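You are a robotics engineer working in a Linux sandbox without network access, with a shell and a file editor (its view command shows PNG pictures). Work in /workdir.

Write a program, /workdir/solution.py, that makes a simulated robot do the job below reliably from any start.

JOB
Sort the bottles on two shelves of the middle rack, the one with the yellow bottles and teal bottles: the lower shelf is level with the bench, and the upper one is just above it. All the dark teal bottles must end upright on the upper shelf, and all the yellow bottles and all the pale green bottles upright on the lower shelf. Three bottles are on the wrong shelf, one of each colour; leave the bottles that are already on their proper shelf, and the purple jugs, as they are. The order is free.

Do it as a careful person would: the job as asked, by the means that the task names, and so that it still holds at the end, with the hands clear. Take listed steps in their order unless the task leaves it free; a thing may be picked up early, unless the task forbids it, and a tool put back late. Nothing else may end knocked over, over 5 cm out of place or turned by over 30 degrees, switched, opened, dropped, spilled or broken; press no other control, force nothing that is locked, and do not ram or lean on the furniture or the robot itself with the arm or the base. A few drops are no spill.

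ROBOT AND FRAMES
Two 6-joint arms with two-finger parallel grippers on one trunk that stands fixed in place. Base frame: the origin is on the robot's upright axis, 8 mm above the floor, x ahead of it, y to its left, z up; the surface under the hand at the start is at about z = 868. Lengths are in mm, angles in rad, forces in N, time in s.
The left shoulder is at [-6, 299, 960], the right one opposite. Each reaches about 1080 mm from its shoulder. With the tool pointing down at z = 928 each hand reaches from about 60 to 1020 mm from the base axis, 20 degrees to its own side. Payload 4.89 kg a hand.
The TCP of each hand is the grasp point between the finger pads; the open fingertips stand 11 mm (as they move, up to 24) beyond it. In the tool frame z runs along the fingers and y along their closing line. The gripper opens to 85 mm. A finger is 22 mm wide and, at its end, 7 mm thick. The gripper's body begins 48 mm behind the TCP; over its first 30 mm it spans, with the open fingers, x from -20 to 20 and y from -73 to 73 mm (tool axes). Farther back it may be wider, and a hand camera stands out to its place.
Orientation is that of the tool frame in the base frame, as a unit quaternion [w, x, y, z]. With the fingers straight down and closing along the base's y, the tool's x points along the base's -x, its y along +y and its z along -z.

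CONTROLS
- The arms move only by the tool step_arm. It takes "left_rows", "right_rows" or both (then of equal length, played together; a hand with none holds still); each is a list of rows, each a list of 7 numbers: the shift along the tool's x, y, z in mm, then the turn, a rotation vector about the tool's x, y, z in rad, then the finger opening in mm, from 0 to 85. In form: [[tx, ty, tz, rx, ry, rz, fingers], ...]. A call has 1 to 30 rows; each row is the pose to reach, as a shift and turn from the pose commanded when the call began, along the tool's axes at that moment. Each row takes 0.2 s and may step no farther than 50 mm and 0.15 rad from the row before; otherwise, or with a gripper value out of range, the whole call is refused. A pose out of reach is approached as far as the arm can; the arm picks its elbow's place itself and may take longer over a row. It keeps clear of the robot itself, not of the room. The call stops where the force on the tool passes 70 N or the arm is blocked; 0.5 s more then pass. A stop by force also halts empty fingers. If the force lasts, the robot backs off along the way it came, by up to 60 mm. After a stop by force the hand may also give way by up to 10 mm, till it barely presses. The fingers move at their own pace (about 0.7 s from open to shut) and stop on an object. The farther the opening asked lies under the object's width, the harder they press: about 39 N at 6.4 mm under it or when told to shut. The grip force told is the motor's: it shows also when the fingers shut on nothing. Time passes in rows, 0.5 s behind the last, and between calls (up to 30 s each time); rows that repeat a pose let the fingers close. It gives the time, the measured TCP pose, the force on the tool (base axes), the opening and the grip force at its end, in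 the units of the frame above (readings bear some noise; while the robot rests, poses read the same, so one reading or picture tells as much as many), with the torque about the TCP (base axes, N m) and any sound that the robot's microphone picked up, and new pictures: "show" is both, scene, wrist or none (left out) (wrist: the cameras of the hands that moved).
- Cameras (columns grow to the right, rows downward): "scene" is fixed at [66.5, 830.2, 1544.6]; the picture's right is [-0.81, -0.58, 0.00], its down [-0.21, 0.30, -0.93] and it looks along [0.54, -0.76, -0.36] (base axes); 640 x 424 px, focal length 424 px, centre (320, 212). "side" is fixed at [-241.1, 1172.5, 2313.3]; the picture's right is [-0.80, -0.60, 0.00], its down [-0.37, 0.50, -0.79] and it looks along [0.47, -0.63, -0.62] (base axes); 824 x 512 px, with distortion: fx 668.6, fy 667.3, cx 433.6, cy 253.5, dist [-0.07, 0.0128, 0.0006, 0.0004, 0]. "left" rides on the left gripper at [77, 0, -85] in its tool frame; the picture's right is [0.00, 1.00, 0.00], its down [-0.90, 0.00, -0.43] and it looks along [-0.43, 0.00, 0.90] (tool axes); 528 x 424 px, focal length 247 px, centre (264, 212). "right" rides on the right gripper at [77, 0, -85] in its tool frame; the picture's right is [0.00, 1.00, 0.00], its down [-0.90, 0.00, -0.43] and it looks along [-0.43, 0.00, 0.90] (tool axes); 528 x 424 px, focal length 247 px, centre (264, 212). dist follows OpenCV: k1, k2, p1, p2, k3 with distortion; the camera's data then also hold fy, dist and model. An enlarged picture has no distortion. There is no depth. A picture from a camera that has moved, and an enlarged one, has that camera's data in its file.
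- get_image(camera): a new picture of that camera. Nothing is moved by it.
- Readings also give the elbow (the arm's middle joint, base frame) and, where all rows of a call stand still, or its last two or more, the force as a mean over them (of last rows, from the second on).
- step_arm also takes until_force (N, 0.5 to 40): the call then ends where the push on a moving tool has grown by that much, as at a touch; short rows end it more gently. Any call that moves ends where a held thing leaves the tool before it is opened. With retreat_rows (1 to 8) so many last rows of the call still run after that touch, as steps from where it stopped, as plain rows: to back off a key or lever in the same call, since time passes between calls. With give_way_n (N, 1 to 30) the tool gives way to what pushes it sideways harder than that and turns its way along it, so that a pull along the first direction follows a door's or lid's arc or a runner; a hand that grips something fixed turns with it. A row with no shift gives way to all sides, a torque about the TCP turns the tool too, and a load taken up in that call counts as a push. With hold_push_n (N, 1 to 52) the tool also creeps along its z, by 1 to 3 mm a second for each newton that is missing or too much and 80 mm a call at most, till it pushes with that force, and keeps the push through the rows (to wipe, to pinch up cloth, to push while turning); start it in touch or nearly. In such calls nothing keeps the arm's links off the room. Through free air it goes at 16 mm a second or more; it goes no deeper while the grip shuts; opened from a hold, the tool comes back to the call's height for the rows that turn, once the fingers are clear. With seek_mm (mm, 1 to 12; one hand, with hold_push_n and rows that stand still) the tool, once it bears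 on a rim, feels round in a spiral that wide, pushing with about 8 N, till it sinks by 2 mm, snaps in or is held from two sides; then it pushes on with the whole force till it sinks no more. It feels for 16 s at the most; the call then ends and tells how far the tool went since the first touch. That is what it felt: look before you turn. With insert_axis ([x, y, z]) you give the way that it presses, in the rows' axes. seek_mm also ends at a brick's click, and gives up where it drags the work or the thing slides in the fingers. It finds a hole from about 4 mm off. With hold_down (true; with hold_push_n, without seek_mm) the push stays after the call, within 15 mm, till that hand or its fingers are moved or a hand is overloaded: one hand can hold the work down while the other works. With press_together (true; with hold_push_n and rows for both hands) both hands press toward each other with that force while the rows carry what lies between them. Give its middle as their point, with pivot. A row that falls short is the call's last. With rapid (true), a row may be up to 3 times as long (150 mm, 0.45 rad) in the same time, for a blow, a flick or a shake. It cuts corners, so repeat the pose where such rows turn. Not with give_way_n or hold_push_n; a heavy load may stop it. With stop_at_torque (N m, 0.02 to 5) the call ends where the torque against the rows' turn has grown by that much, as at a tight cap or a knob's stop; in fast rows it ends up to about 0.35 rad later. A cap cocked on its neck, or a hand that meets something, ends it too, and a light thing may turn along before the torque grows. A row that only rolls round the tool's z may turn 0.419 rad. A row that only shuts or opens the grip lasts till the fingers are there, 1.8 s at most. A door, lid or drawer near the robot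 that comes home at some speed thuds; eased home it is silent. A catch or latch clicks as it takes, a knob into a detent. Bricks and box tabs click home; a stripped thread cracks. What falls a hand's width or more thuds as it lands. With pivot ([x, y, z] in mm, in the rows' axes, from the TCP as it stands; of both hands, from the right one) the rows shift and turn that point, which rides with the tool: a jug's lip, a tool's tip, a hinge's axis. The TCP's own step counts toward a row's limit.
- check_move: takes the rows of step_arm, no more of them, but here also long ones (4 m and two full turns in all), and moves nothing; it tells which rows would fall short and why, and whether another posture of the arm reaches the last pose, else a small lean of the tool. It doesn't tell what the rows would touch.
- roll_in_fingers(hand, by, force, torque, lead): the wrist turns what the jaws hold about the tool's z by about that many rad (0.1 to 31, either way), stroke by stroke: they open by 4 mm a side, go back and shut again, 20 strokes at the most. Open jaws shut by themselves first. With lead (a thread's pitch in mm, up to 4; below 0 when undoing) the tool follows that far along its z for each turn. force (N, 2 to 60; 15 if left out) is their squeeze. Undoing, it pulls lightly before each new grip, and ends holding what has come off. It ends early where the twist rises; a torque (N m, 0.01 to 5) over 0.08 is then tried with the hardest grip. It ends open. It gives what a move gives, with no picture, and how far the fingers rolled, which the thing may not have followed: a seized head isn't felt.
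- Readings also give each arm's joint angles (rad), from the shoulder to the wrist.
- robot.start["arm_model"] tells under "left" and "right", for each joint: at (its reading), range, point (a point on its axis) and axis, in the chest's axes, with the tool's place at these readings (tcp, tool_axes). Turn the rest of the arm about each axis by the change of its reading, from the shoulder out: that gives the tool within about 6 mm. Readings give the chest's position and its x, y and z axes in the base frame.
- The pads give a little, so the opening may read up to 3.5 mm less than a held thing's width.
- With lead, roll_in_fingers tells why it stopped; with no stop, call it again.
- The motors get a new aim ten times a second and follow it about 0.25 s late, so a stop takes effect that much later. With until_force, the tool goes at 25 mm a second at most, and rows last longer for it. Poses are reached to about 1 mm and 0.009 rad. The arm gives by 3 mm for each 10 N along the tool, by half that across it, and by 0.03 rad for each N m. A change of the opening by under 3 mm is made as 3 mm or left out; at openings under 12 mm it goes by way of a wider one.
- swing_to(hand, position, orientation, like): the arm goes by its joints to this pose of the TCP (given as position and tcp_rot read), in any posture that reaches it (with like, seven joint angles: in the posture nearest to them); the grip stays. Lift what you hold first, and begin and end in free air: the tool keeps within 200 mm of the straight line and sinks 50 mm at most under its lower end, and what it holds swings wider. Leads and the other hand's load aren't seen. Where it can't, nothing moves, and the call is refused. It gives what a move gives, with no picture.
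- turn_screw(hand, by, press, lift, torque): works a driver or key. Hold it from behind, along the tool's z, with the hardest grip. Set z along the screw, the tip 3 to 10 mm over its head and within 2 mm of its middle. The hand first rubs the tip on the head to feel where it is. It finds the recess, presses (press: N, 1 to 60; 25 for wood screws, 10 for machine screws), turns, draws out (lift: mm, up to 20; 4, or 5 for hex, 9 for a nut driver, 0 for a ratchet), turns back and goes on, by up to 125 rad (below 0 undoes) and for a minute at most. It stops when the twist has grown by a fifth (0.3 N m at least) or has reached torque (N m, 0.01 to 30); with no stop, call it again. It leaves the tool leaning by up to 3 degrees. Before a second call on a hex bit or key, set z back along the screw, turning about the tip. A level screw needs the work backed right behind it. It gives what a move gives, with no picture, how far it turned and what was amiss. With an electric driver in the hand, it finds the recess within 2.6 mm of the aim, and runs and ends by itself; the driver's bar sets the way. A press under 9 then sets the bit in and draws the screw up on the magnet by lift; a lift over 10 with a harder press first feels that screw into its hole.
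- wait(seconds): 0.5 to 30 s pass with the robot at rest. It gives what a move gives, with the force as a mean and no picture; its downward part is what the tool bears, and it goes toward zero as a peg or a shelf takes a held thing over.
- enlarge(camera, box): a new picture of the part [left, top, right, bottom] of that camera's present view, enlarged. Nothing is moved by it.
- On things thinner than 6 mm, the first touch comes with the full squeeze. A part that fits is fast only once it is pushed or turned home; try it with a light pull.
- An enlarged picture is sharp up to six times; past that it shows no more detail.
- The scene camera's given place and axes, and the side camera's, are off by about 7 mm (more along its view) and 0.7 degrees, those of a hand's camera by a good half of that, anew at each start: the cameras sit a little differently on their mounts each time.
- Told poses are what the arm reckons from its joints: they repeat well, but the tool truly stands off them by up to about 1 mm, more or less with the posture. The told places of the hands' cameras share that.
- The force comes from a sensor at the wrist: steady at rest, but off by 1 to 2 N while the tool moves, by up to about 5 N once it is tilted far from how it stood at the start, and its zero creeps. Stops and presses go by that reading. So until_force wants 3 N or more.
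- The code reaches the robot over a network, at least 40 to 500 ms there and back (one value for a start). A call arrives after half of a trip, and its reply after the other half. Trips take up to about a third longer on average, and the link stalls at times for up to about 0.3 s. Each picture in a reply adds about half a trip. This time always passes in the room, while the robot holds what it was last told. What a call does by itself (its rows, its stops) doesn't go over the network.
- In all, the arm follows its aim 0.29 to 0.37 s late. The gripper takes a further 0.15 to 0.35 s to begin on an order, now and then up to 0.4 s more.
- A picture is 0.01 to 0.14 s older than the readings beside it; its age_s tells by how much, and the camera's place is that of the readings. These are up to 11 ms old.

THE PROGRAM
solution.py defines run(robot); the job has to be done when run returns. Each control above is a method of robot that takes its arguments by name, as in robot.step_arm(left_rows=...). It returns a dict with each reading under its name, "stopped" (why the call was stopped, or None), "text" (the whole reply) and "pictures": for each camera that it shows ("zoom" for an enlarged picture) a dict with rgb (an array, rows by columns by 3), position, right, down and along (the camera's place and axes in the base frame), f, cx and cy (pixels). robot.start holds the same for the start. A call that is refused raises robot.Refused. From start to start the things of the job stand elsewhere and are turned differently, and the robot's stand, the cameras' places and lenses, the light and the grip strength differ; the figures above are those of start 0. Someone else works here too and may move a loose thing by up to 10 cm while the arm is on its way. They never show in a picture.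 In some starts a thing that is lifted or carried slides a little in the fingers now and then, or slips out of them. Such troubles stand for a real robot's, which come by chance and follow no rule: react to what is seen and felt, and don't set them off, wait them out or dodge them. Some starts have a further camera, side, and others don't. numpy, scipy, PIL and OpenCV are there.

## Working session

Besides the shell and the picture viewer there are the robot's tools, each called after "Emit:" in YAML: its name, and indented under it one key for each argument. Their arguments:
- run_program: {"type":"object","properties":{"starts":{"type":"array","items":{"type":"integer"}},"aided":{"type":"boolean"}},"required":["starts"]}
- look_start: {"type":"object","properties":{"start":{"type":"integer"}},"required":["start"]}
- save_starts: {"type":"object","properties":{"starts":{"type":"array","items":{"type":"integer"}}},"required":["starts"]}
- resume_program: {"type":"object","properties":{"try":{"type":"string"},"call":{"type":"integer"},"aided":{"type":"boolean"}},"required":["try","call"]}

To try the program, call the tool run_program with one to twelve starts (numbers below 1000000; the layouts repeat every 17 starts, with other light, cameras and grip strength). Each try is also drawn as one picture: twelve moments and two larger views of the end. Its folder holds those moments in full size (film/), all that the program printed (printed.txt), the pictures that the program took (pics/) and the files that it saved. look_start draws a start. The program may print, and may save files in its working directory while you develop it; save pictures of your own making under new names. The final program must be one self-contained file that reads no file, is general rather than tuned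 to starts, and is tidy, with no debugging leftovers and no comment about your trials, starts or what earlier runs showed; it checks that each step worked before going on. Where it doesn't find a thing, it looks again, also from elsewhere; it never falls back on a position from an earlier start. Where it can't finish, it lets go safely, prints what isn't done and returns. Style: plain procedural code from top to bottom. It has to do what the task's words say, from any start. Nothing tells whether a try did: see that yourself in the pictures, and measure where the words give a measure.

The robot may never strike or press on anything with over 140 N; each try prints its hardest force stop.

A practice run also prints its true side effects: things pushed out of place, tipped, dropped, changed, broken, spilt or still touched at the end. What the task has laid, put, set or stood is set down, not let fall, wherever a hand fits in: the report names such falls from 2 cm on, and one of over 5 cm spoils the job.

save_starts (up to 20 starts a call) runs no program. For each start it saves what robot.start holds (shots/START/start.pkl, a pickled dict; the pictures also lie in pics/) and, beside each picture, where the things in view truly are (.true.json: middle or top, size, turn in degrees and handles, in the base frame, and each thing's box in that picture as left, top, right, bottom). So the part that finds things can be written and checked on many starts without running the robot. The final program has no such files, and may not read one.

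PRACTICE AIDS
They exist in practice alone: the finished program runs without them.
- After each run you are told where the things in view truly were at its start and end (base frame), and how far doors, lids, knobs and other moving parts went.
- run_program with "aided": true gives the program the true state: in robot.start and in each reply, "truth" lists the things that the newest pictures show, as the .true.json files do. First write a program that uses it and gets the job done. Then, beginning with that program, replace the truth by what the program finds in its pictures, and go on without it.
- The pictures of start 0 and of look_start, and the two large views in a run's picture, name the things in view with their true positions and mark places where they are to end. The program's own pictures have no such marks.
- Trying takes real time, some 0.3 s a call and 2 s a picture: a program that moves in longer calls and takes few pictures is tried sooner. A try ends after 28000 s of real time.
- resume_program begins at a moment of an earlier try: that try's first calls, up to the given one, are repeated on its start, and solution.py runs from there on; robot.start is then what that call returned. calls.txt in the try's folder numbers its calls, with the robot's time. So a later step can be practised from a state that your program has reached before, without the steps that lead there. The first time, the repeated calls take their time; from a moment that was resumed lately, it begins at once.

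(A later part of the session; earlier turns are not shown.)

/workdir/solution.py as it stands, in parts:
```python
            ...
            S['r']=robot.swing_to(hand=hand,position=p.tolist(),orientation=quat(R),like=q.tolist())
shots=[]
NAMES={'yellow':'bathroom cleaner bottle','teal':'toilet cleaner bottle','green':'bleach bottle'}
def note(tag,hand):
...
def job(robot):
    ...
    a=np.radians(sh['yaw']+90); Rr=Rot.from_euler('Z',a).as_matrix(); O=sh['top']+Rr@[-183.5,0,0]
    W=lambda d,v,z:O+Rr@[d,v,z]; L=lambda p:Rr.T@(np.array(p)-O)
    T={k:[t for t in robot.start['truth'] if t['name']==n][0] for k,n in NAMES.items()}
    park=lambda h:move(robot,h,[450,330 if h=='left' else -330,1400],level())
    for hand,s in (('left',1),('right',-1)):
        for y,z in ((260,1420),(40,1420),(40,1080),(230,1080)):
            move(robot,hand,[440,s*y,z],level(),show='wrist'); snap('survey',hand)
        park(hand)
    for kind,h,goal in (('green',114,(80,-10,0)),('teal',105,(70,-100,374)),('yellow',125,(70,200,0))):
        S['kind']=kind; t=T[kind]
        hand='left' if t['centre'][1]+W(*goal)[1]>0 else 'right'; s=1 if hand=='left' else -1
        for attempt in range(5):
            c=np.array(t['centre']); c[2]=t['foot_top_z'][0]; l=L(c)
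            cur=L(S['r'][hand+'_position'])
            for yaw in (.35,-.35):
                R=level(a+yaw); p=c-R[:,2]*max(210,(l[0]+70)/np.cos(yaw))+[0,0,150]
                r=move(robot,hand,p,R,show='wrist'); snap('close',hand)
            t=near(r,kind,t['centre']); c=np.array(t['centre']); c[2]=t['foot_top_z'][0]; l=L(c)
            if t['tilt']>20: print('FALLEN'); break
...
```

```bash
cd /workdir; for s in 0 1; do grep -v MOVE.[lr] runs/005_start$s/printed.txt | sed 's/stopped in row.*as far along as the tool got/STOP/' | cut -c1-420; done
```

```text
pre green 44.4 None [671.6, -229.6, 1356.2] F [-4.0, 0.3, 0.7] w 85.1 0.0 ([772.0, -234.0, 1343.0], -144.0, 0) []
in 46.6 None [772.1, -233.8, 1355.7] F [-3.3, 0.7, 0.7] w 85.1 0.0 ([772.0, -234.0, 1343.0], -144.0, 0) []
shut 48.7 None [771.9, -234.4, 1356.6] F [-4.0, -0.1, 1.5] w 63.9 38.2 ([772.0, -234.0, 1343.0], -144.0, 0) []
lift 50.4 None [772.6, -233.9, 1375.5] F [-3.2, -0.2, -4.1] w 63.9 38.2 ([773.0, -234.0, 1362.0], -144.0, 0) []
out 53.4 None [609.9, -229.4, 1375.6] F [-3.1, -0.4, -4.1] w 59.1 33.1 ([611.0, -229.0, 1361.0], -146.0, 0) []
over 56.8 None [614.5, -78.0, 1007.2] F [-3.7, -0.4, -3.4] w 59.1 33.2 ([616.0, -78.0, 993.0], -146.0, 0) []
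insert 59.0 None [790.2, -85.5, 1005.7] F [-3.3, -0.2, -4.1] w 59.1 33.8 ([791.0, -86.0, 992.0], -146.0, 1) []
down 62.0 STOP [790.9, -85.5, 983.2] F [-3.3, 0.8, -1.6] w 59.1 33.1 ([792.0, -86.0, 969.0], -146.0, 0) ['stopped in row 11 (right hand)']
open 63.8 None [790.5, -85.6, 983.2] F [-4.4, -0.3, 1.1] w 85.1 0.1 ([792.0, -85.0, 969.0], -146.0, 0) []
back 65.7 None [590.7, -78.6, 983.5] F [-3.3, 0.0, 1.7] w 85.1 0.0 ([792.0, -85.0, 969.0], -146.0, 0) []
pre teal 77.3 None [704.0, 88.1, 1052.7] F [-3.7, -0.2, -0.5] w 85.1 0.1 ([793.0, 108.0, 962.0], -98.0, 0) []
in 79.6 None [796.6, 129.5, 1051.0] F [-3.4, -0.9, 0.7] w 85.1 0.0 ([793.0, 108.0, 962.0], -98.0, 0) []
shut 81.5 None [795.7, 128.5, 1052.2] F [-3.7, 0.5, 0.0] w 33.1 38.4 ([794.0, 108.0, 962.0], -98.0, 0) []
lift 82.8 None [796.0, 128.2, 1059.0] F [-2.9, -0.6, -5.8] w 33.1 38.4 ([795.0, 108.0, 969.0], -98.0, 1) []
turn 85.6 None [794.8, 127.4, 1060.4] F [-3.5, 0.6, -3.8] w 33.1 39.0 ([781.0, 112.0, 970.0], -140.0, 1) []
down 87.0 None [793.8, 126.4, 1058.8] F [-3.4, -0.1, -4.1] w 33.1 38.9 ([780.0, 112.0, 968.0], -141.0, 1) []
open 88.8 None [793.0, 124.8, 1058.7] F [-3.4, 0.2, 1.2] w 84.9 0.1 ([785.0, 111.0, 962.0], -139.0, 0) []
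[{'name': 'toilet cleaner bottle', 'centre': [785.0, 111.0, 962.0], 'size': [94.0, 49.0, 187.0], 'yaw': -139.0, 'tilt': 0, 'foot_top_z': [868.0, 1055.0]}, {'name': 'toilet cleaner cap', 'centre': [800.0, 125.0, 1062.0], 'size': [36.0, 34.0, 40.0], 'yaw': -139.0, 'tilt': 0, 'foot_top_z': [1042.0, 1082.0]}, {'name': 'toilet cleaner bottle', 'centre': [764.0, 165.0, 1336.0], 'size': [94.0, 49.0, 187.0], 'yaw': -95.0, 't
pre teal 97.3 None [709.6, 84.1, 1052.7] F [-3.1, -0.3, 0.4] w 84.9 0.1 ([785.0, 111.0, 962.0], -139.0, 0) []
in 99.3 None [799.8, 124.9, 1051.2] F [-3.5, -0.4, 0.8] w 84.9 0.1 ([785.0, 111.0, 962.0], -139.0, 0) []
shut 101.3 None [801.4, 124.5, 1052.4] F [-4.0, 0.0, 0.2] w 33.1 39.3 ([785.0, 111.0, 962.0], -139.0, 0) []
lift 102.8 None [801.0, 125.3, 1059.5] F [-3.2, -1.1, -5.7] w 33.1 39.1 ([786.0, 112.0, 969.0], -139.0, 1) []
turn 105.6 None [799.8, 123.6, 1059.6] F [-3.6, 0.4, -3.8] w 33.1 39.1 ([780.0, 124.0, 969.0], 178.0, 1) []
down 106.9 None [798.3, 122.2, 1057.0] F [-3.6, 0.9, -4.0] w 33.1 38.6 ([779.0, 123.0, 966.0], 178.0, 1) []
open 108.8 None [797.4, 120.9, 1057.1] F [-3.3, 0.5, 2.0] w 85.1 0.1 ([783.0, 122.0, 962.0], 177.0, 1) []
[{'name': 'toilet cleaner bottle', 'centre': [783.0, 121.0, 962.0], 'size': [94.0, 49.0, 187.0], 'yaw': 177.0, 'tilt': 0, 'foot_top_z': [868.0, 1055.0]}, {'name': 'toilet cleaner cap', 'centre': [804.0, 120.0, 1062.0], 'size': [36.0, 34.0, 40.0], 'yaw': 177.0, 'tilt': 0, 'foot_top_z': [1042.0, 1082.0]}, {'name': 'toilet cleaner bottle', 'centre': [764.0, 165.0, 1336.0], 'size': [94.0, 49.0, 187.0], 'yaw': -95.0, 'til
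pre teal 116.4 None [683.4, 126.5, 974.2] F [-3.4, 0.4, 1.1] w 85.1 0.1 ([783.0, 121.0, 962.0], 177.0, 0) []
in 118.4 None [783.5, 121.3, 972.3] F [-3.7, -0.2, 1.9] w 85.1 0.0 ([783.0, 121.0, 962.0], 177.0, 0) []
shut 120.6 None [783.3, 121.1, 973.4] F [-3.8, 0.0, 1.9] w 46.5 35.2 ([783.0, 121.0, 962.0], 177.0, 0) []
lift 122.2 None [783.5, 121.0, 992.4] F [-3.9, 0.0, -4.9] w 46.5 34.2 ([783.0, 121.0, 981.0], 177.0, 0) []
out 124.4 None [621.7, 130.0, 993.4] F [-3.7, 0.6, -4.6] w 46.5 32.8 ([621.0, 130.0, 977.0], 177.0, 0) []
over 129.0 None [612.5, -170.0, 1371.5] F [-3.8, -0.1, -5.3] w 45.3 36.7 ([609.0, -170.0, 1344.0], 178.0, 2) []
insert 131.5 None [777.2, -175.1, 1372.0] F [-3.8, -0.2, -4.4] w 45.3 36.5 ([774.0, -175.0, 1344.0], 178.0, 2) []
down 133.4 STOP [777.8, -175.2, 1364.5] F [-3.3, 0.1, -2.2] w 45.3 36.7 ([774.0, -175.0, 1337.0], 178.0, 2) ['stopped in row 5 (right hand)']
open 135.3 None [777.2, -174.7, 1364.9] F [-3.6, 0.5, 1.1] w 84.9 0.1 ([776.0, -175.0, 1336.0], 178.0, 0) []
back 137.2 None [577.6, -168.5, 1363.8] F [-3.2, 0.4, 0.9] w 84.9 0.1 ([776.0, -175.0, 1336.0], 178.0, 0) []
pre yellow 146.2 None [668.7, -9.3, 1367.4] F [-0.4, 0.6, 5.3] w 85.1 0.1 ([769.0, -9.0, 1355.0], 180.0, 0) []
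in 148.4 None [769.3, -8.6, 1366.4] F [-0.5, -1.0, 4.6] w 85.1 0.0 ([769.0, -9.0, 1355.0], 180.0, 0) []
shut 150.5 None [769.3, -8.8, 1367.2] F [-0.3, 0.0, 6.1] w 42.3 37.8 ([769.0, -9.0, 1355.0], 180.0, 0) []
lift 152.0 None [768.9, -9.6, 1387.1] F [-0.1, -0.2, -1.0] w 42.3 38.1 ([768.0, -10.0, 1375.0], 180.0, 0) []
out 154.3 None [617.7, -9.2, 1387.5] F [-1.0, -0.4, -1.0] w 42.3 38.0 ([615.0, -10.0, 1370.0], 180.0, 0) []
over 157.7 None [621.3, 130.1, 1017.3] F [-0.5, -0.3, -0.7] w 42.3 37.7 ([616.0, 130.0, 992.0], 178.0, 1) []
insert 160.0 None [787.6, 125.3, 1018.1] F [-0.7, 0.0, -0.8] w 42.1 36.9 ([777.0, 125.0, 992.0], 178.0, 0) []
down 162.1 STOP [788.6, 125.4, 1007.9] F [-0.8, -0.1, 2.4] w 42.1 36.7 ([778.0, 125.0, 981.0], 178.0, 0) ['stopped in row 7 (left hand)']
open 164.0 None [788.3, 125.9, 1008.0] F [-0.8, -0.1, 5.1] w 84.9 0.0 ([778.0, 125.0, 981.0], 177.0, 0) []
back 165.9 None [588.1, 131.6, 1008.2] F [-1.0, 0.0, 4.2] w 84.9 0.1 ([778.0, 125.0, 981.0], 177.0, 0) []
pre green 52.4 None [749.4, -378.2, 1356.4] F [-0.9, -0.8, -8.7] w 85.1 0.1 ([851.0, -380.0, 1342.0], -82.0, 0) []
in 55.0 None [852.2, -380.2, 1355.9] F [-0.7, -1.0, -9.0] w 85.1 0.0 ([851.0, -380.0, 1342.0], -82.0, 0) []
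shut 57.6 None [850.2, -379.7, 1356.3] F [-0.8, -0.4, -8.8] w 59.5 32.8 ([851.0, -381.0, 1342.0], -82.0, 0) []
lift 59.3 None [851.5, -379.9, 1375.4] F [-0.5, -0.7, -15.2] w 59.5 32.3 ([852.0, -381.0, 1361.0], -82.0, 0) []
out 62.3 None [615.5, -376.2, 1375.5] F [0.1, -0.8, -13.3] w 59.5 32.6 ([617.0, -377.0, 1362.0], -82.0, 0) []
over 66.1 None [619.0, -231.4, 1006.8] F [-0.7, 0.0, -13.8] w 59.5 32.0 ([621.0, -232.0, 993.0], -82.0, 0) []
insert 68.7 None [793.4, -233.1, 1006.9] F [-0.8, -0.9, -14.4] w 59.5 33.2 ([795.0, -234.0, 993.0], -82.0, 0) []
down 72.2 STOP [793.8, -232.8, 982.4] F [0.0, -0.7, -12.3] w 59.5 32.7 ([795.0, -234.0, 968.0], -82.0, 0) ['stopped in row 11 (right hand)']
open 74.1 None [793.7, -232.9, 982.5] F [-1.2, -1.4, -8.1] w 85.1 0.1 ([795.0, -234.0, 968.0], -82.0, 0) []
back 76.4 None [593.6, -228.9, 982.3] F [-0.1, -1.5, -8.5] w 85.1 0.1 ([795.0, -234.0, 968.0], -82.0, 0) []
pre teal 88.4 None [725.2, -32.6, 1052.4] F [-0.6, -1.2, -5.8] w 85.1 0.1 ([802.0, -61.0, 961.0], 126.0, 0) []
in 90.8 None [813.6, -77.7, 1052.1] F [-0.4, -2.1, -6.1] w 85.1 0.0 ([802.0, -61.0, 961.0], 126.0, 0) []
shut 93.0 None [814.6, -77.1, 1051.9] F [-0.6, -0.8, -5.9] w 33.3 35.1 ([802.0, -61.0, 961.0], 126.0, 0) []
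lift 94.5 None [814.2, -78.6, 1059.4] F [-0.2, -2.1, -11.9] w 33.3 35.2 ([802.0, -62.0, 969.0], 127.0, 0) []
turn 97.8 None [813.8, -77.8, 1060.0] F [-0.4, -0.2, -14.9] w 33.3 35.4 ([793.0, -78.0, 970.0], 178.0, 0) []
down 100.0 STOP [814.8, -77.4, 1052.1] F [0.7, 0.0, -13.6] w 33.3 34.5 ([794.0, -78.0, 961.0], 179.0, 0) ['stopped in row 5 (right hand)']
open 102.0 None [814.6, -76.9, 1052.1] F [-0.6, -0.5, -9.2] w 85.1 0.1 ([794.0, -78.0, 961.0], 178.0, 0) []
[{'name': 'toilet cleaner bottle', 'centre': [794.0, -78.0, 961.0], 'size': [94.0, 49.0, 187.0], 'yaw': 178.0, 'tilt': 0, 'foot_top_z': [868.0, 1055.0]}, {'name': 'toilet cleaner cap', 'centre': [815.0, -79.0, 1062.0], 'size': [36.0, 34.0, 40.0], 'yaw': 178.0, 'tilt': 0, 'foot_top_z': [1042.0, 1082.0]}, {'name': 'toilet cleaner bottle', 'centre': [763.0, 16.0, 1335.0], 'size': [94.0, 49.0, 187.0], 'yaw': -94.0, 'tilt
pre teal 110.7 None [693.7, -74.3, 974.0] F [-0.7, -0.1, -8.4] w 85.1 0.1 ([794.0, -78.0, 961.0], 178.0, 0) []
in 113.3 None [794.7, -78.0, 971.8] F [-1.0, -0.9, -8.0] w 85.1 0.1 ([794.0, -78.0, 961.0], 178.0, 0) []
shut 115.5 None [794.4, -77.6, 972.9] F [-0.5, -1.0, -8.6] w 46.7 34.1 ([794.0, -79.0, 961.0], 178.0, 0) []
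lift 117.2 None [793.8, -78.4, 993.3] F [-0.2, -0.6, -14.6] w 46.7 34.3 ([794.0, -80.0, 982.0], 178.0, 0) []
out 119.8 None [621.2, -73.1, 992.6] F [-0.1, -1.4, -15.1] w 46.4 32.1 ([620.0, -74.0, 978.0], 178.0, 1) []
over 123.8 None [617.9, -318.4, 1372.2] F [-0.4, -1.6, -14.3] w 46.4 33.2 ([617.0, -319.0, 1357.0], 179.0, 0) []
insert 127.3 None [780.8, -323.1, 1373.2] F [-0.7, -1.5, -15.2] w 46.4 32.3 ([779.0, -324.0, 1358.0], 179.0, 0) []
down 130.6 STOP [781.9, -323.5, 1350.6] F [0.6, -0.6, -12.6] w 46.4 32.8 ([781.0, -325.0, 1336.0], 179.0, 0) ['stopped in row 10 (right hand)']
open 133.4 None [781.8, -323.7, 1349.4] F [-0.8, -0.8, -8.2] w 85.1 0.1 ([781.0, -324.0, 1335.0], 179.0, 0) []
back 135.6 None [582.4, -319.4, 1350.4] F [-0.3, -1.3, -8.6] w 85.1 0.0 ([781.0, -324.0, 1335.0], 179.0, 0) []
pre yellow 144.6 None [643.5, -135.7, 1366.8] F [-1.1, -0.9, -7.4] w 85.1 0.0 ([741.0, -160.0, 1355.0], 76.0, 0) []
in 147.2 None [741.5, -160.4, 1366.4] F [-1.3, -2.0, -7.6] w 85.1 0.0 ([741.0, -160.0, 1355.0], 76.0, 0) []
shut 149.4 None [740.0, -159.7, 1368.1] F [-0.7, 0.2, -5.1] w 67.5 33.8 ([741.0, -161.0, 1355.0], 76.0, 0) []
lift 151.2 None [742.0, -160.0, 1385.6] F [-0.4, -2.3, -13.9] w 67.5 33.3 ([743.0, -161.0, 1372.0], 75.0, 0) []
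out 153.6 None [620.0, -129.9, 1387.5] F [0.0, -1.8, -13.2] w 67.5 33.5 ([621.0, -131.0, 1374.0], 75.0, 0) []
over 157.4 None [620.4, -19.7, 1018.4] F [-0.1, -1.8, -13.8] w 67.5 33.9 ([621.0, -21.0, 1005.0], 88.0, 0) []
insert 159.9 None [787.3, -22.0, 1017.4] F [-1.2, -0.9, -14.8] w 67.5 33.9 ([789.0, -23.0, 1005.0], 88.0, 0) []
down 163.3 STOP [787.1, -23.4, 993.8] F [0.4, -1.4, -12.1] w 67.5 33.7 ([788.0, -25.0, 981.0], 88.0, 0) ['stopped in row 11 (right hand)']
open 165.3 None [787.1, -23.4, 993.9] F [-0.4, -1.5, -8.8] w 85.1 0.1 ([788.0, -24.0, 981.0], 88.0, 0) []
back 167.4 None [586.7, -19.1, 994.6] F [-0.6, -0.9, -9.3] w 85.1 0.0 ([788.0, -24.0, 981.0], 88.0, 0) []
```

View /workdir/runs/005_start0/film.png

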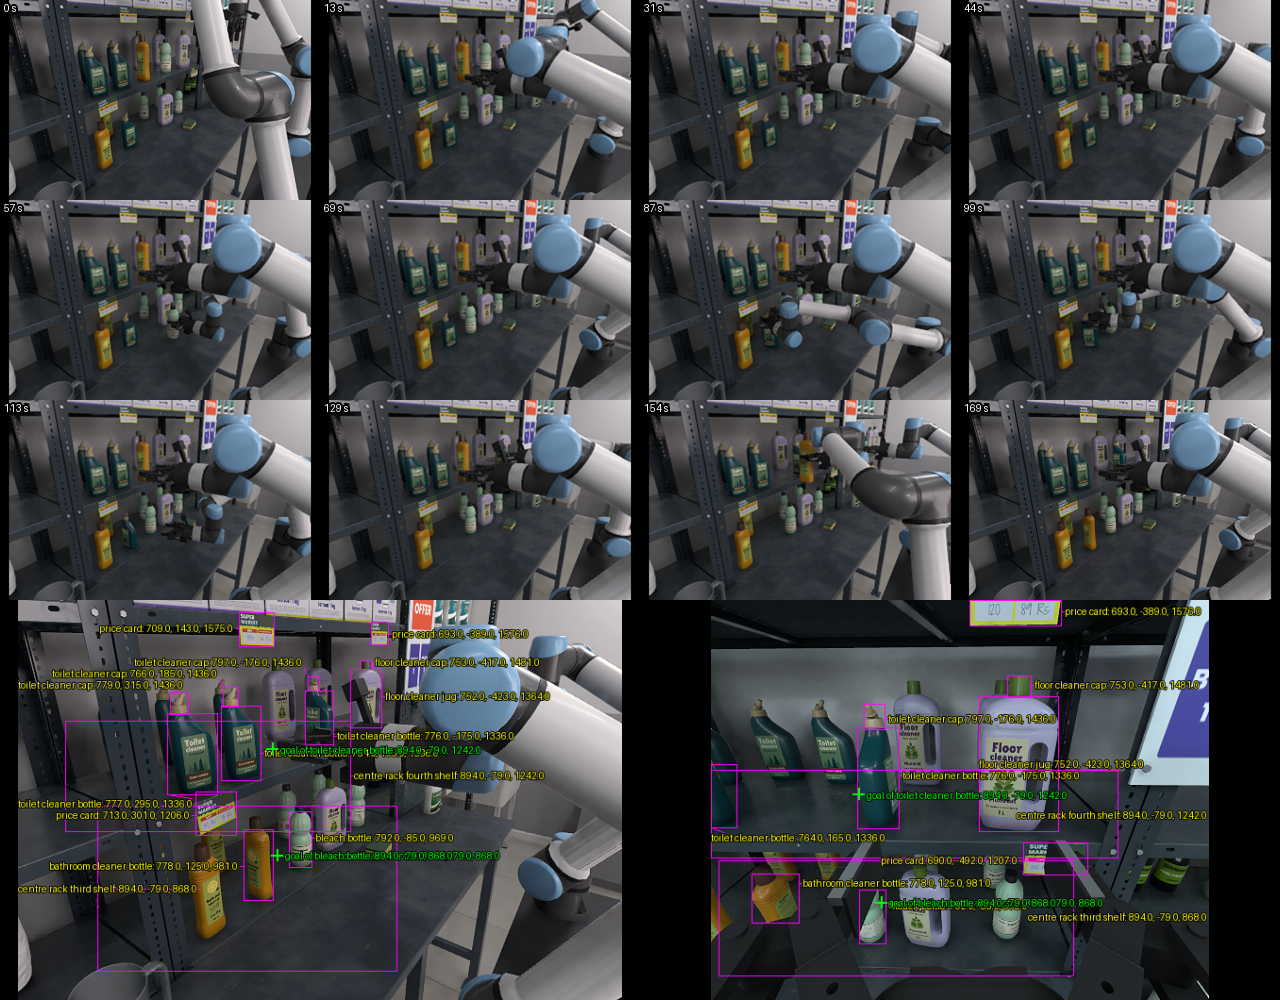

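```bash
cd /workdir; python3 - <<'E'
s=open('solution.py').read()
s=s.replace("shots=[]\nNAMES","import builtins\nLOG=open('log.txt','w')\ndef print(*a): builtins.print(*a,file=LOG,flush=True)\nshots=[]\nNAMES")
s=s.replace("(('green',114,(80,-10,0)),('teal',105,(70,-100,374)),('yellow',125,(70,200,0)))","(('green',114,(80,-10,0)),('teal',105,(70,-90,374)),('yellow',125,(70,200,0)))")
s=s.replace("hand='left' if t['centre'][1]+W(*goal)[1]>0 else 'right'","hand='left' if t['centre'][1]>0 else 'right'")
open('solution.py','w').write(s)
E
cp solution.py dev/aided1.py
```

```text
(no output)
```

Emit:
run_program:
  starts: [2,3,4,5,6,7,8,9,10,12,14,16]
  aided: true

```text
start 2: the program ran to its end; ended at 151 s after 67 calls; force stops 0; side effects: none; picture: runs/006_start2/film.png
truly, at the start (base frame, mm): bathroom cleaner bottle middle [737.0, 157.0, 1370.0], turned 107.0 degrees; centre rack third shelf top [879.0, 106.0, 883.0], turned -83.0 degrees; toilet cleaner bottle middle [740.0, 257.0, 976.0], turned -121.0 degrees; centre rack fourth shelf top [879.0, 106.0, 1257.0], turned -83.0 degrees; bleach bottle middle [800.0, -69.0, 1357.0], turned -13.0 degrees; price card middle [739.0, -334.0, 1222.0], turned -83.0 degrees; floor cleaner jug middle [791.0, -256.0, 1378.0], turned -91.0 degrees; spray bottle trigger middle [686.0, -571.0, 1108.0], turned to -0.0 degrees (shut 0.0, open 20.0); bleach cap middle [843.0, -278.0, 1078.0], turned -43.0 degrees; price card middle [662.0, 297.0, 1589.0], turned -83.0 degrees; floor cleaner cap middle [788.0, -68.0, 1122.0], turned -91.0 degrees; sponge middle [635.0, -151.0, 899.0]; floor cleaner cap middle [791.0, -250.0, 1496.0], turned -91.0 degrees; toilet cleaner cap middle [712.0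, 347.0, 1451.0], turned -86.0 degrees; bathroom cleaner cap middle [737.0, 157.0, 1482.0], turned 107.0 degrees; bleach bottle middle [843.0, -278.0, 983.0], turned -43.0 degrees
truly, at the end (base frame, mm): bathroom cleaner bottle middle [742.0, 290.0, 996.0], turned 96.0 degrees; centre rack third shelf top [879.0, 106.0, 883.0], turned -83.0 degrees; toilet cleaner bottle middle [770.0, 2.0, 1350.0], turned -173.0 degrees; centre rack fourth shelf top [879.0, 106.0, 1257.0], turned -83.0 degrees; bleach bottle middle [779.0, 84.0, 983.0], turned -13.0 degrees; toilet cleaner cap middle [712.0, 347.0, 1451.0], turned -86.0 degrees; toilet cleaner bottle middle [714.0, 327.0, 1350.0], turned -86.0 degrees; price card middle [662.0, 297.0, 1589.0], turned -83.0 degrees; price card middle [643.0, 454.0, 1220.0], turned -83.0 degrees; toilet cleaner bottle middle [707.0, 457.0, 1350.0], turned -87.0 degrees; toilet cleaner cap middle [706.0, 478.0, 1451.0], turned -87.0 degrees; price card middle [739.0, -334.0, 1222.0], turned -83.0 degrees; price card middle [727.0, -232.0, 1590.0], turned -83.0 degrees; floor cleaner jug middle [791.0, -256.0, 1378.0], turned -91.0 degrees; floor cleaner cap middle [791.0, -250.0, 1496.0], turned -91.0 degrees; lavender washing powder box middle [694.0, 341.0, 1720.0], turned -82.0 degrees
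truly, parts that move: spray bottle trigger turns from 0 (shut) to 20 (open) degrees: -0 at the start, -0 to -0 on the way, -0 at the end

start 3: the program ran to its end; ended at 159 s after 70 calls; force stops 0; side effects: toilet tipped; toilet was dropped, not set down; picture: runs/006_start3/film.png
truly, at the start (base frame, mm): bathroom cleaner bottle middle [799.0, -16.0, 1355.0], turned 37.0 degrees; centre rack third shelf top [904.0, -88.0, 868.0], turned -95.0 degrees; toilet cleaner bottle middle [816.0, 105.0, 961.0], turned -101.0 degrees; centre rack fourth shelf top [904.0, -88.0, 1242.0], turned -95.0 degrees; bleach bottle middle [806.0, -243.0, 1342.0], turned -138.0 degrees; price card middle [734.0, 146.0, 1574.0], turned -95.0 degrees; price card middle [683.0, -385.0, 1575.0], turned -95.0 degrees; toilet cleaner cap middle [793.0, 184.0, 1435.0], turned -98.0 degrees
truly, at the end (base frame, mm): bathroom cleaner bottle middle [807.0, 121.0, 981.0], turned 3.0 degrees; centre rack third shelf top [904.0, -88.0, 868.0], turned -95.0 degrees; toilet cleaner bottle middle [438.0, -69.0, 892.0], turned -102.0 degrees; centre rack fourth shelf top [904.0, -88.0, 1242.0], turned -95.0 degrees; bleach bottle middle [806.0, -90.0, 968.0], turned -129.0 degrees; price card middle [683.0, -385.0, 1575.0], turned -95.0 degrees; floor cleaner jug middle [741.0, -422.0, 1363.0], turned -103.0 degrees; floor cleaner cap middle [742.0, -417.0, 1481.0], turned -103.0 degrees; price card middle [674.0, -487.0, 1207.0], turned -95.0 degrees; price card middle [749.0, 303.0, 1205.0], turned -95.0 degrees; toilet cleaner cap middle [815.0, 313.0, 1435.0], turned -99.0 degrees; toilet cleaner bottle middle [811.0, 292.0, 1335.0], turned -99.0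 degrees; toilet cleaner cap middle [793.0, 184.0, 1435.0], turned -98.0 degrees; price card middle [734.0, 146.0, 1574.0], turned -95.0 degrees; toilet cleaner bottle middle [790.0, 163.0, 1335.0], turned -98.0 degrees; lemon washing powder box middle [728.0, -277.0, 1705.0], turned -95.0 degrees

start 4: the program ran to its end; ended at 183 s after 70 calls; force stops 0; side effects: toilet tipped; toilet was dropped, not set down; toilet cleaner bottle was let fall 36 cm into its place; picture: runs/006_start4/film.png
truly, at the start (base frame, mm): bathroom cleaner bottle middle [755.0, 82.0, 1369.0], turned -51.0 degrees; centre rack third shelf top [882.0, -52.0, 882.0], turned -92.0 degrees; toilet cleaner bottle middle [781.0, 135.0, 976.0], turned -98.0 degrees; bleach bottle middle [800.0, -212.0, 1357.0], turned 125.0 degrees; price card middle [701.0, 328.0, 1220.0], turned -92.0 degrees; toilet cleaner bottle middle [752.0, 192.0, 1350.0], turned -95.0 degrees; toilet cleaner bottle middle [765.0, 322.0, 1350.0], turned -96.0 degrees; bathroom cleaner cap middle [760.0, 337.0, 1108.0], turned -88.0 degrees; toilet cleaner cap middle [753.0, 212.0, 1450.0], turned -95.0 degrees; toilet cleaner cap middle [784.0, 156.0, 1076.0], turned -98.0 degrees; toilet cleaner cap middle [767.0, 342.0, 1450.0], turned -96.0 degrees; bathroom cleaner bottle middle [760.0, 337.0, 995.0], turned -88.0 degrees; price card middle [681.0, -363.0, 1590.0], turned -92.0 degrees; bathroom cleaner cap middle [755.0, 82.0, 1482.0], turned -51.0 degrees; price card middle [696.0, 170.0, 1589.0], turned -92.0 degrees; lemon washing powder box middle [725.0, -98.0, 1720.0], turned -92.0 degrees
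truly, at the end (base frame, mm): bathroom cleaner bottle middle [773.0, 152.0, 995.0], turned -9.0 degrees; centre rack third shelf top [882.0, -52.0, 882.0], turned -92.0 degrees; toilet cleaner bottle middle [626.0, -132.0, 927.0], turned 111.0 degrees; centre rack fourth shelf top [882.0, -52.0, 1256.0], turned -92.0 degrees; bleach bottle middle [780.0, -58.0, 983.0], turned 124.0 degrees; floor cleaner jug middle [741.0, -396.0, 1378.0], turned -100.0 degrees; price card middle [681.0, -363.0, 1590.0], turned -92.0 degrees; price card middle [701.0, 328.0, 1220.0], turned -92.0 degrees; floor cleaner cap middle [742.0, -390.0, 1495.0], turned -100.0 degrees; toilet cleaner cap middle [767.0, 342.0, 1450.0], turned -96.0 degrees; price card middle [678.0, -465.0, 1221.0], turned -92.0 degrees; toilet cleaner bottle middle [765.0, 322.0, 1350.0], turned -96.0 degrees; toilet cleaner cap middle [752.0, 209.0, 1450.0], turned -74.0 degrees; toilet cleaner bottle middle [757.0, 189.0, 1350.0], turned -74.0 degrees; price card middle [696.0, 170.0, 1589.0], turned -92.0 degrees; bathroom cleaner cap middle [760.0, 337.0, 1108.0], turned -88.0 degrees

start 5: the program ran to its end; ended at 128 s after 58 calls; force stops 0; side effects: toilet was pushed out of place; picture: runs/006_start5/film.png
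truly, at the start (base frame, mm): bathroom cleaner bottle middle [788.0, 78.0, 1357.0], turned -48.0 degrees; centre rack third shelf top [881.0, -14.0, 870.0], turned -88.0 degrees; toilet cleaner bottle middle [752.0, 159.0, 964.0], turned -155.0 degrees; centre rack fourth shelf top [881.0, -14.0, 1244.0], turned -88.0 degrees; bleach bottle middle [787.0, -181.0, 1345.0], turned -18.0 degrees; price card middle [681.0, 196.0, 1577.0], turned -88.0 degrees; toilet cleaner cap middle [735.0, 242.0, 1438.0], turned -91.0 degrees; price card middle [700.0, -337.0, 1578.0], turned -88.0 degrees; toilet cleaner bottle middle [735.0, 221.0, 1338.0], turned -91.0 degrees; bleach cap middle [787.0, -181.0, 1440.0], turned -18.0 degrees; bathroom cleaner cap middle [788.0, 78.0, 1470.0], turned -48.0 degrees; lemon washing powder box middle [720.0, 84.0, 1707.0], turned -89.0 degrees; lavender washing powder box middle [716.0, 237.0, 1707.0], turned -87.0 degrees; lemon washing powder box middle [727.0, -70.0, 1707.0], turned -88.0 degrees; toilet cleaner cap middle [740.0, 372.0, 1438.0], turned -92.0 degrees; lemon washing powder box middle [730.0, -224.0, 1707.0], turned -87.0 degrees
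truly, at the end (base frame, mm): bathroom cleaner bottle middle [759.0, 183.0, 983.0], turned -1.0 degrees; centre rack third shelf top [881.0, -14.0, 870.0], turned -88.0 degrees; toilet cleaner bottle middle [699.0, -106.0, 1338.0], turned -178.0 degrees; centre rack fourth shelf top [881.0, -14.0, 1244.0], turned -88.0 degrees; bleach bottle middle [777.0, -27.0, 971.0], turned -13.0 degrees; toilet cleaner cap middle [740.0, 372.0, 1438.0], turned -92.0 degrees; price card middle [676.0, 354.0, 1208.0], turned -88.0 degrees; toilet cleaner cap middle [730.0, 229.0, 1438.0], turned -52.0 degrees; toilet cleaner bottle middle [740.0, 352.0, 1338.0], turned -92.0 degrees; price card middle [700.0, -337.0, 1578.0], turned -88.0 degrees; floor cleaner jug middle [762.0, -366.0, 1366.0], turned -96.0 degrees; price card middle [681.0, 196.0, 1577.0], turned -88.0 degrees; toilet cleaner bottle middle [743.0, 212.0, 1338.0], turned -52.0 degrees; floor cleaner cap middle [762.0, -361.0, 1483.0], turned -96.0 degrees; price card middle [703.0, -439.0, 1209.0], turned -88.0 degrees; toilet cleaner cap middle [719.0, -105.0, 1438.0], turned -178.0 degrees

start 6: the program ran to its end; ended at 158 s after 67 calls; force stops 0; side effects: none; picture: runs/006_start6/film.png
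truly, at the start (base frame, mm): bathroom cleaner bottle middle [725.0, 133.0, 1358.0], turned 146.0 degrees; centre rack third shelf top [888.0, 78.0, 871.0], turned -86.0 degrees; toilet cleaner bottle middle [757.0, 285.0, 964.0], turned 105.0 degrees; centre rack fourth shelf top [888.0, 78.0, 1245.0], turned -86.0 degrees; bleach bottle middle [746.0, -92.0, 1345.0], turned -164.0 degrees; price card middle [727.0, -354.0, 1210.0], turned -86.0 degrees; floor cleaner jug middle [783.0, -278.0, 1366.0], turned -94.0 degrees; floor cleaner cap middle [788.0, -91.0, 1110.0], turned -94.0 degrees; bleach cap middle [833.0, -303.0, 1066.0], turned -46.0 degrees; spray bottle trigger middle [663.0, -588.0, 1096.0], turned to -0.0 degrees (shut 0.0, open 20.0); bleach cap middle [746.0, -92.0, 1440.0], turned -164.0 degrees; price card middle [680.0, 280.0, 1577.0], turned -86.0 degrees; floor cleaner cap middle [783.0, -273.0, 1484.0], turned -94.0 degrees; sponge middle [632.0, -166.0, 887.0]; bathroom cleaner cap middle [725.0, 133.0, 1470.0], turned 146.0 degrees; price card middle [720.0, -252.0, 1578.0], turned -86.0 degrees
truly, at the end (base frame, mm): bathroom cleaner bottle middle [761.0, 269.0, 984.0], turned 179.0 degrees; centre rack third shelf top [888.0, 78.0, 871.0], turned -86.0 degrees; toilet cleaner bottle middle [769.0, -20.0, 1338.0], turned -176.0 degrees; centre rack fourth shelf top [888.0, 78.0, 1245.0], turned -86.0 degrees; bleach bottle middle [786.0, 61.0, 971.0], turned -165.0 degrees; toilet cleaner cap middle [732.0, 328.0, 1438.0], turned -89.0 degrees; toilet cleaner bottle middle [733.0, 307.0, 1338.0], turned -89.0 degrees; price card middle [680.0, 280.0, 1577.0], turned -86.0 degrees; price card middle [668.0, 437.0, 1208.0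], turned -86.0 degrees; toilet cleaner cap middle [732.0, 458.0, 1438.0], turned -90.0 degrees; toilet cleaner bottle middle [732.0, 438.0, 1338.0], turned -90.0 degrees; price card middle [720.0, -252.0, 1578.0], turned -86.0 degrees; price card middle [727.0, -354.0, 1210.0], turned -86.0 degrees; floor cleaner jug middle [783.0, -278.0, 1366.0], turned -94.0 degrees; floor cleaner cap middle [783.0, -273.0, 1484.0], turned -94.0 degrees; lavender washing powder box middle [713.0, 323.0, 1708.0], turned -85.0 degrees
truly, parts that move: spray bottle trigger turns from 0 (shut) to 20 (open) degrees: -0 at the start, -0 to -0 on the way, -0 at the end

start 7: the program ran to its end; ended at 142 s after 69 calls; force stops 0; side effects: none; picture: runs/006_start7/film.png
truly, at the start (base frame, mm): bathroom cleaner bottle middle [753.0, 89.0, 1355.0], turned -148.0 degrees; centre rack third shelf top [884.0, -26.0, 868.0], turned -89.0 degrees; toilet cleaner bottle middle [770.0, 140.0, 961.0], turned -82.0 degrees; centre rack fourth shelf top [884.0, -26.0, 1242.0], turned -89.0 degrees; bleach bottle middle [822.0, -183.0, 1342.0], turned 105.0 degrees; price card middle [688.0, 187.0, 1575.0], turned -89.0 degrees; toilet cleaner cap middle [743.0, 232.0, 1436.0], turned -92.0 degrees; price card middle [697.0, -346.0, 1575.0], turned -89.0 degrees; bathroom cleaner cap middle [753.0, 89.0, 1467.0], turned -148.0 degrees; toilet cleaner bottle middle [742.0, 211.0, 1335.0], turned -92.0 degrees; toilet cleaner cap middle [750.0, 362.0, 1436.0], turned -93.0 degrees; lavender washing powder box middle [724.0, 228.0, 1705.0], turned -88.0 degrees; lemon washing powder box middle [725.0, 75.0, 1705.0], turned -90.0 degrees
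truly, at the end (base frame, mm): bathroom cleaner bottle middle [766.0, 173.0, 981.0], turned -175.0 degrees; centre rack third shelf top [884.0, -26.0, 868.0], turned -89.0 degrees; toilet cleaner bottle middle [708.0, -113.0, 1335.0], turned -1.0 degrees; centre rack fourth shelf top [884.0, -26.0, 1242.0], turned -89.0 degrees; bleach bottle middle [782.0, -37.0, 968.0], turned 103.0 degrees; toilet cleaner cap middle [750.0, 362.0, 1436.0], turned -93.0 degrees; price card middle [697.0, -346.0, 1575.0], turned -89.0 degrees; price card middle [686.0, 345.0, 1206.0], turned -89.0 degrees; toilet cleaner bottle middle [749.0, 342.0, 1335.0], turned -93.0 degrees; toilet cleaner cap middle [743.0, 232.0, 1436.0], turned -92.0 degrees; floor cleaner jug middle [758.0, -376.0, 1363.0], turned -97.0 degrees; floor cleaner cap middle [759.0, -371.0, 1481.0], turned -97.0 degrees; toilet cleaner cap middle [688.0, -113.0, 1436.0], turned -1.0 degrees; toilet cleaner bottle middle [742.0, 211.0, 1335.0], turned -92.0 degrees; price card middle [688.0, 187.0, 1575.0], turned -89.0 degrees; price card middle [699.0, -448.0, 1207.0], turned -89.0 degrees

start 8: the program ran to its end; ended at 123 s after 59 calls; force stops 0; side effects: none; picture: runs/006_start8/film.png
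truly, at the start (base frame, mm): bathroom cleaner bottle middle [830.0, 163.0, 1364.0], turned -57.0 degrees; centre rack third shelf top [936.0, 62.0, 877.0], turned -85.0 degrees; toilet cleaner bottle middle [811.0, 220.0, 970.0], turned -171.0 degrees; centre rack fourth shelf top [936.0, 62.0, 1251.0], turned -85.0 degrees; bleach bottle middle [843.0, -103.0, 1351.0], turned 33.0 degrees; price card middle [724.0, 260.0, 1583.0], turned -85.0 degrees; price card middle [773.0, -271.0, 1584.0], turned -85.0 degrees
truly, at the end (base frame, mm): bathroom cleaner bottle middle [807.0, 252.0, 990.0], turned -73.0 degrees; centre rack third shelf top [936.0, 62.0, 877.0], turned -85.0 degrees; toilet cleaner bottle middle [760.0, -40.0, 1344.0], turned -176.0 degrees; bleach bottle middle [835.0, 42.0, 977.0], turned 33.0 degrees; toilet cleaner cap middle [776.0, 308.0, 1445.0], turned -88.0 degrees; price card middle [710.0, 417.0, 1214.0], turned -85.0 degrees; price card middle [724.0, 260.0, 1583.0], turned -85.0 degrees; toilet cleaner bottle middle [777.0, 287.0, 1344.0], turned -88.0 degrees; toilet cleaner bottle middle [774.0, 418.0, 1344.0], turned -89.0 degrees; price card middle [773.0, -271.0, 1584.0], turned -85.0 degrees; price card middle [783.0, -373.0, 1216.0], turned -85.0 degrees; floor cleaner jug middle [837.0, -297.0, 1372.0], turned -93.0 degrees; floor cleaner cap middle [837.0, -291.0, 1490.0], turned -93.0 degrees; lavender washing powder box middle [757.0, 303.0, 1714.0], turned -84.0 degrees; toilet cleaner cap middle [781.0, -38.0, 1445.0], turned -176.0 degrees; bathroom cleaner cap middle [767.0, 433.0, 1102.0], turned -81.0 degrees

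start 9: the program ran to its end; ended at 123 s after 60 calls; force stops 0; side effects: toilet tipped; bath tipped; bath tipped; bath was pushed out of place; picture: runs/006_start9/film.png
truly, at the start (base frame, mm): bathroom cleaner bottle middle [779.0, -42.0, 1360.0], turned -59.0 degrees; centre rack third shelf top [909.0, -93.0, 873.0], turned -92.0 degrees; toilet cleaner bottle middle [801.0, 118.0, 966.0], turned -168.0 degrees; centre rack fourth shelf top [909.0, -93.0, 1247.0], turned -92.0 degrees; bleach bottle middle [803.0, -252.0, 1347.0], turned -22.0 degrees; price card middle [732.0, 289.0, 1210.0], turned -92.0 degrees; toilet cleaner bottle middle [795.0, 282.0, 1340.0], turned -96.0 degrees; bathroom cleaner cap middle [791.0, 298.0, 1098.0], turned -88.0 degrees; toilet cleaner bottle middle [781.0, 152.0, 1340.0], turned -95.0 degrees; toilet cleaner cap middle [797.0, 303.0, 1441.0], turned -96.0 degrees; toilet cleaner cap middle [783.0, 173.0, 1441.0], turned -95.0 degrees; bathroom cleaner bottle middle [791.0, 298.0, 986.0], turned -88.0 degrees; toilet cleaner cap middle [821.0, 123.0, 1067.0], turned -168.0 degrees; price card middle [725.0, 131.0, 1579.0], turned -92.0 degrees; price card middle [704.0, -401.0, 1580.0], turned -92.0 degrees; bathroom cleaner cap middle [779.0, -42.0, 1472.0], turned -59.0 degrees
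truly, at the end (base frame, mm): bathroom cleaner bottle middle [819.0, 149.0, 896.0], turned -54.0 degrees; centre rack third shelf top [909.0, -93.0, 873.0], turned -92.0 degrees; toilet cleaner bottle middle [945.0, 143.0, 915.0], turned -44.0 degrees; centre rack fourth shelf top [909.0, -93.0, 1247.0], turned -92.0 degrees; bleach bottle middle [806.0, -100.0, 973.0], turned -23.0 degrees; price card middle [704.0, -401.0, 1580.0], turned -92.0 degrees; floor cleaner jug middle [764.0, -435.0, 1368.0], turned -100.0 degrees; floor cleaner cap middle [765.0, -430.0, 1486.0], turned -100.0 degrees; price card middle [732.0, 289.0, 1210.0], turned -92.0 degrees; toilet cleaner cap middle [797.0, 303.0, 1441.0], turned -96.0 degrees; toilet cleaner bottle middle [795.0, 282.0, 1340.0], turned -96.0 degrees; price card middle [700.0, -504.0, 1212.0], turned -92.0 degrees; toilet cleaner cap middle [783.0, 173.0, 1441.0], turned -95.0 degrees; toilet cleaner bottle middle [781.0, 152.0, 1340.0], turned -95.0 degrees; price card middle [725.0, 131.0, 1579.0], turned -92.0 degrees; lemon washing powder box middle [743.0, -291.0, 1710.0], turned -92.0 degrees

start 10: the program ran to its end; ended at 118 s after 57 calls; force stops 0; side effects: none; picture: runs/006_start10/film.png
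truly, at the start (base frame, mm): bathroom cleaner bottle middle [744.0, 157.0, 1369.0], turned -167.0 degrees; centre rack third shelf top [875.0, 29.0, 882.0], turned -87.0 degrees; toilet cleaner bottle middle [754.0, 229.0, 976.0], turned 159.0 degrees; centre rack fourth shelf top [875.0, 29.0, 1256.0], turned -87.0 degrees; bleach bottle middle [753.0, -137.0, 1357.0], turned 70.0 degrees; price card middle [672.0, 235.0, 1589.0], turned -87.0 degrees; price card middle [701.0, -297.0, 1590.0], turned -87.0 degrees; bleach cap middle [753.0, -137.0, 1452.0], turned 70.0 degrees; toilet cleaner cap middle [725.0, 282.0, 1450.0], turned -90.0 degrees; bathroom cleaner cap middle [744.0, 157.0, 1482.0], turned -167.0 degrees; toilet cleaner bottle middle [725.0, 261.0, 1350.0], turned -90.0 degrees; floor cleaner cap middle [763.0, -320.0, 1495.0], turned -95.0 degrees; lemon washing powder box middle [729.0, -183.0, 1719.0], turned -86.0 degrees; lemon washing powder box middle [723.0, -29.0, 1719.0], turned -87.0 degrees; toilet cleaner cap middle [727.0, 413.0, 1450.0], turned -91.0 degrees
truly, at the end (base frame, mm): bathroom cleaner bottle middle [752.0, 222.0, 995.0], turned -177.0 degrees; centre rack third shelf top [875.0, 29.0, 882.0], turned -87.0 degrees; toilet cleaner bottle middle [727.0, -66.0, 1350.0], turned -177.0 degrees; bleach bottle middle [773.0, 19.0, 983.0], turned 73.0 degrees; toilet cleaner cap middle [725.0, 282.0, 1450.0], turned -90.0 degrees; price card middle [663.0, 393.0, 1220.0], turned -87.0 degrees; toilet cleaner bottle middle [725.0, 261.0, 1350.0], turned -90.0 degrees; toilet cleaner bottle middle [727.0, 392.0, 1350.0], turned -91.0 degrees; toilet cleaner cap middle [727.0, 413.0, 1450.0], turned -91.0 degrees;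 price card middle [672.0, 235.0, 1589.0], turned -87.0 degrees; price card middle [701.0, -297.0, 1590.0], turned -87.0 degrees; floor cleaner jug middle [763.0, -325.0, 1378.0], turned -95.0 degrees; price card middle [706.0, -400.0, 1221.0], turned -87.0 degrees; floor cleaner cap middle [763.0, -320.0, 1495.0], turned -95.0 degrees; toilet cleaner cap middle [747.0, -65.0, 1450.0], turned -177.0 degrees; bathroom cleaner cap middle [721.0, 407.0, 1108.0], turned -83.0 degrees

start 12: the program ran to its end; ended at 154 s after 70 calls; force stops 0; side effects: toilet tipped; toilet was dropped, not set down; picture: runs/006_start12/film.png
truly, at the start (base frame, mm): bathroom cleaner bottle middle [737.0, -25.0, 1369.0], turned -82.0 degrees; centre rack third shelf top [900.0, -98.0, 882.0], turned -96.0 degrees; toilet cleaner bottle middle [817.0, 77.0, 975.0], turned -95.0 degrees; centre rack fourth shelf top [900.0, -98.0, 1256.0], turned -96.0 degrees; bleach bottle middle [785.0, -251.0, 1356.0], turned -26.0 degrees; price card middle [745.0, 293.0, 1219.0], turned -96.0 degrees; toilet cleaner bottle middle [808.0, 283.0, 1349.0], turned -100.0 degrees; bathroom cleaner cap middle [805.0, 299.0, 1107.0], turned -92.0 degrees; toilet cleaner bottle middle [787.0, 154.0, 1349.0], turned -99.0 degrees; toilet cleaner cap middle [790.0, 174.0, 1450.0], turned -99.0 degrees; toilet cleaner cap middle [812.0, 303.0, 1450.0], turned -100.0 degrees; bathroom cleaner bottle middle [805.0, 299.0, 995.0], turned -92.0 degrees; toilet cleaner cap middle [819.0, 97.0, 1076.0], turned -95.0 degrees; price card middle [678.0, -394.0, 1589.0], turned -96.0 degrees; price card middle [730.0, 136.0, 1588.0], turned -96.0 degrees
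truly, at the end (base frame, mm): bathroom cleaner bottle middle [804.0, 113.0, 995.0], turned -96.0 degrees; centre rack third shelf top [900.0, -98.0, 882.0], turned -96.0 degrees; toilet cleaner bottle middle [451.0, -188.0, 906.0], turned -100.0 degrees; centre rack fourth shelf top [900.0, -98.0, 1256.0], turned -96.0 degrees; bleach bottle middle [798.0, -97.0, 982.0], turned -26.0 degrees; price card middle [678.0, -394.0, 1589.0], turned -96.0 degrees; floor cleaner jug middle [736.0, -432.0, 1377.0], turned -104.0 degrees; floor cleaner cap middle [737.0, -426.0, 1495.0], turned -104.0 degrees; price card middle [668.0, -496.0, 1221.0], turned -96.0 degrees; price card middle [745.0, 293.0, 1219.0], turned -96.0 degrees; toilet cleaner bottle middle [808.0, 283.0, 1349.0], turned -100.0 degrees; toilet cleaner cap middle [790.0, 174.0, 1450.0], turned -99.0 degrees; toilet cleaner bottle middle [787.0, 154.0, 1349.0], turned -99.0 degrees; price card middle [730.0, 136.0, 1588.0], turned -96.0 degrees; lemon washing powder box middle [724.0, -286.0, 1719.0], turned -95.0 degrees; lavender washing powder box middle [710.0, -446.0, 1719.0], turned -96.0 degrees

start 14: the program ran to its end; ended at 134 s after 57 calls; force stops 0; side effects: none; picture: runs/006_start14/film.png
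truly, at the start (base frame, mm): bathroom cleaner bottle middle [832.0, 179.0, 1362.0], turned -168.0 degrees; centre rack third shelf top [945.0, 96.0, 875.0], turned -84.0 degrees; toilet cleaner bottle middle [821.0, 249.0, 968.0], turned -178.0 degrees; bleach bottle middle [862.0, -77.0, 1349.0], turned -14.0 degrees; price card middle [733.0, 292.0, 1582.0], turned -84.0 degrees; price card middle [785.0, -238.0, 1582.0], turned -84.0 degrees
truly, at the end (base frame, mm): bathroom cleaner bottle middle [812.0, 284.0, 988.0], turned -174.0 degrees; centre rack third shelf top [945.0, 96.0, 875.0], turned -84.0 degrees; toilet cleaner bottle middle [776.0, -10.0, 1342.0], turned -174.0 degrees; centre rack fourth shelf top [945.0, 96.0, 1249.0], turned -84.0 degrees; bleach bottle middle [844.0, 75.0, 975.0], turned -14.0 degrees; toilet cleaner cap middle [784.0, 341.0, 1443.0], turned -87.0 degrees; price card middle [733.0, 292.0, 1582.0], turned -84.0 degrees; toilet cleaner bottle middle [785.0, 321.0, 1342.0], turned -87.0 degrees; price card middle [717.0, 450.0, 1213.0], turned -84.0 degrees; toilet cleaner bottle middle [781.0, 452.0, 1342.0], turned -88.0 degrees; toilet cleaner cap middle [780.0, 472.0, 1443.0], turned -88.0 degrees; price card middle [795.0, -340.0, 1214.0], turned -84.0 degrees; price card middle [785.0, -238.0, 1582.0], turned -84.0 degrees; floor cleaner jug middle [849.0, -263.0, 1370.0], turned -92.0 degrees; floor cleaner cap middle [849.0, -258.0, 1488.0], turned -92.0 degrees; lavender washing powder box middle [765.0, 336.0, 1712.0], turned -84.0 degrees

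start 16: the program ran to its end; ended at 119 s after 57 calls; force stops 0; side effects: toilet tipped; bath tipped; bath was pushed out of place; picture: runs/006_start16/film.png
truly, at the start (base frame, mm): bathroom cleaner bottle middle [912.0, -56.0, 1360.0], turned -124.0 degrees; centre rack third shelf top [1001.0, -180.0, 873.0], turned -93.0 degrees; toilet cleaner bottle middle [906.0, -14.0, 966.0], turned -92.0 degrees; centre rack fourth shelf top [1001.0, -180.0, 1247.0], turned -93.0 degrees; bleach bottle middle [948.0, -334.0, 1347.0], turned -57.0 degrees
truly, at the end (base frame, mm): bathroom cleaner bottle middle [912.0, -56.0, 1360.0], turned -124.0 degrees; centre rack third shelf top [1001.0, -180.0, 873.0], turned -93.0 degrees; toilet cleaner bottle middle [1005.0, -51.0, 897.0], turned -137.0 degrees; centre rack fourth shelf top [1001.0, -180.0, 1247.0], turned -93.0 degrees; bleach bottle middle [897.0, -183.0, 973.0], turned -58.0 degrees; price card middle [791.0, -486.0, 1580.0], turned -93.0 degrees; price card middle [830.0, 204.0, 1210.0], turned -93.0 degrees; floor cleaner jug middle [850.0, -520.0, 1368.0], turned -101.0 degrees
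```

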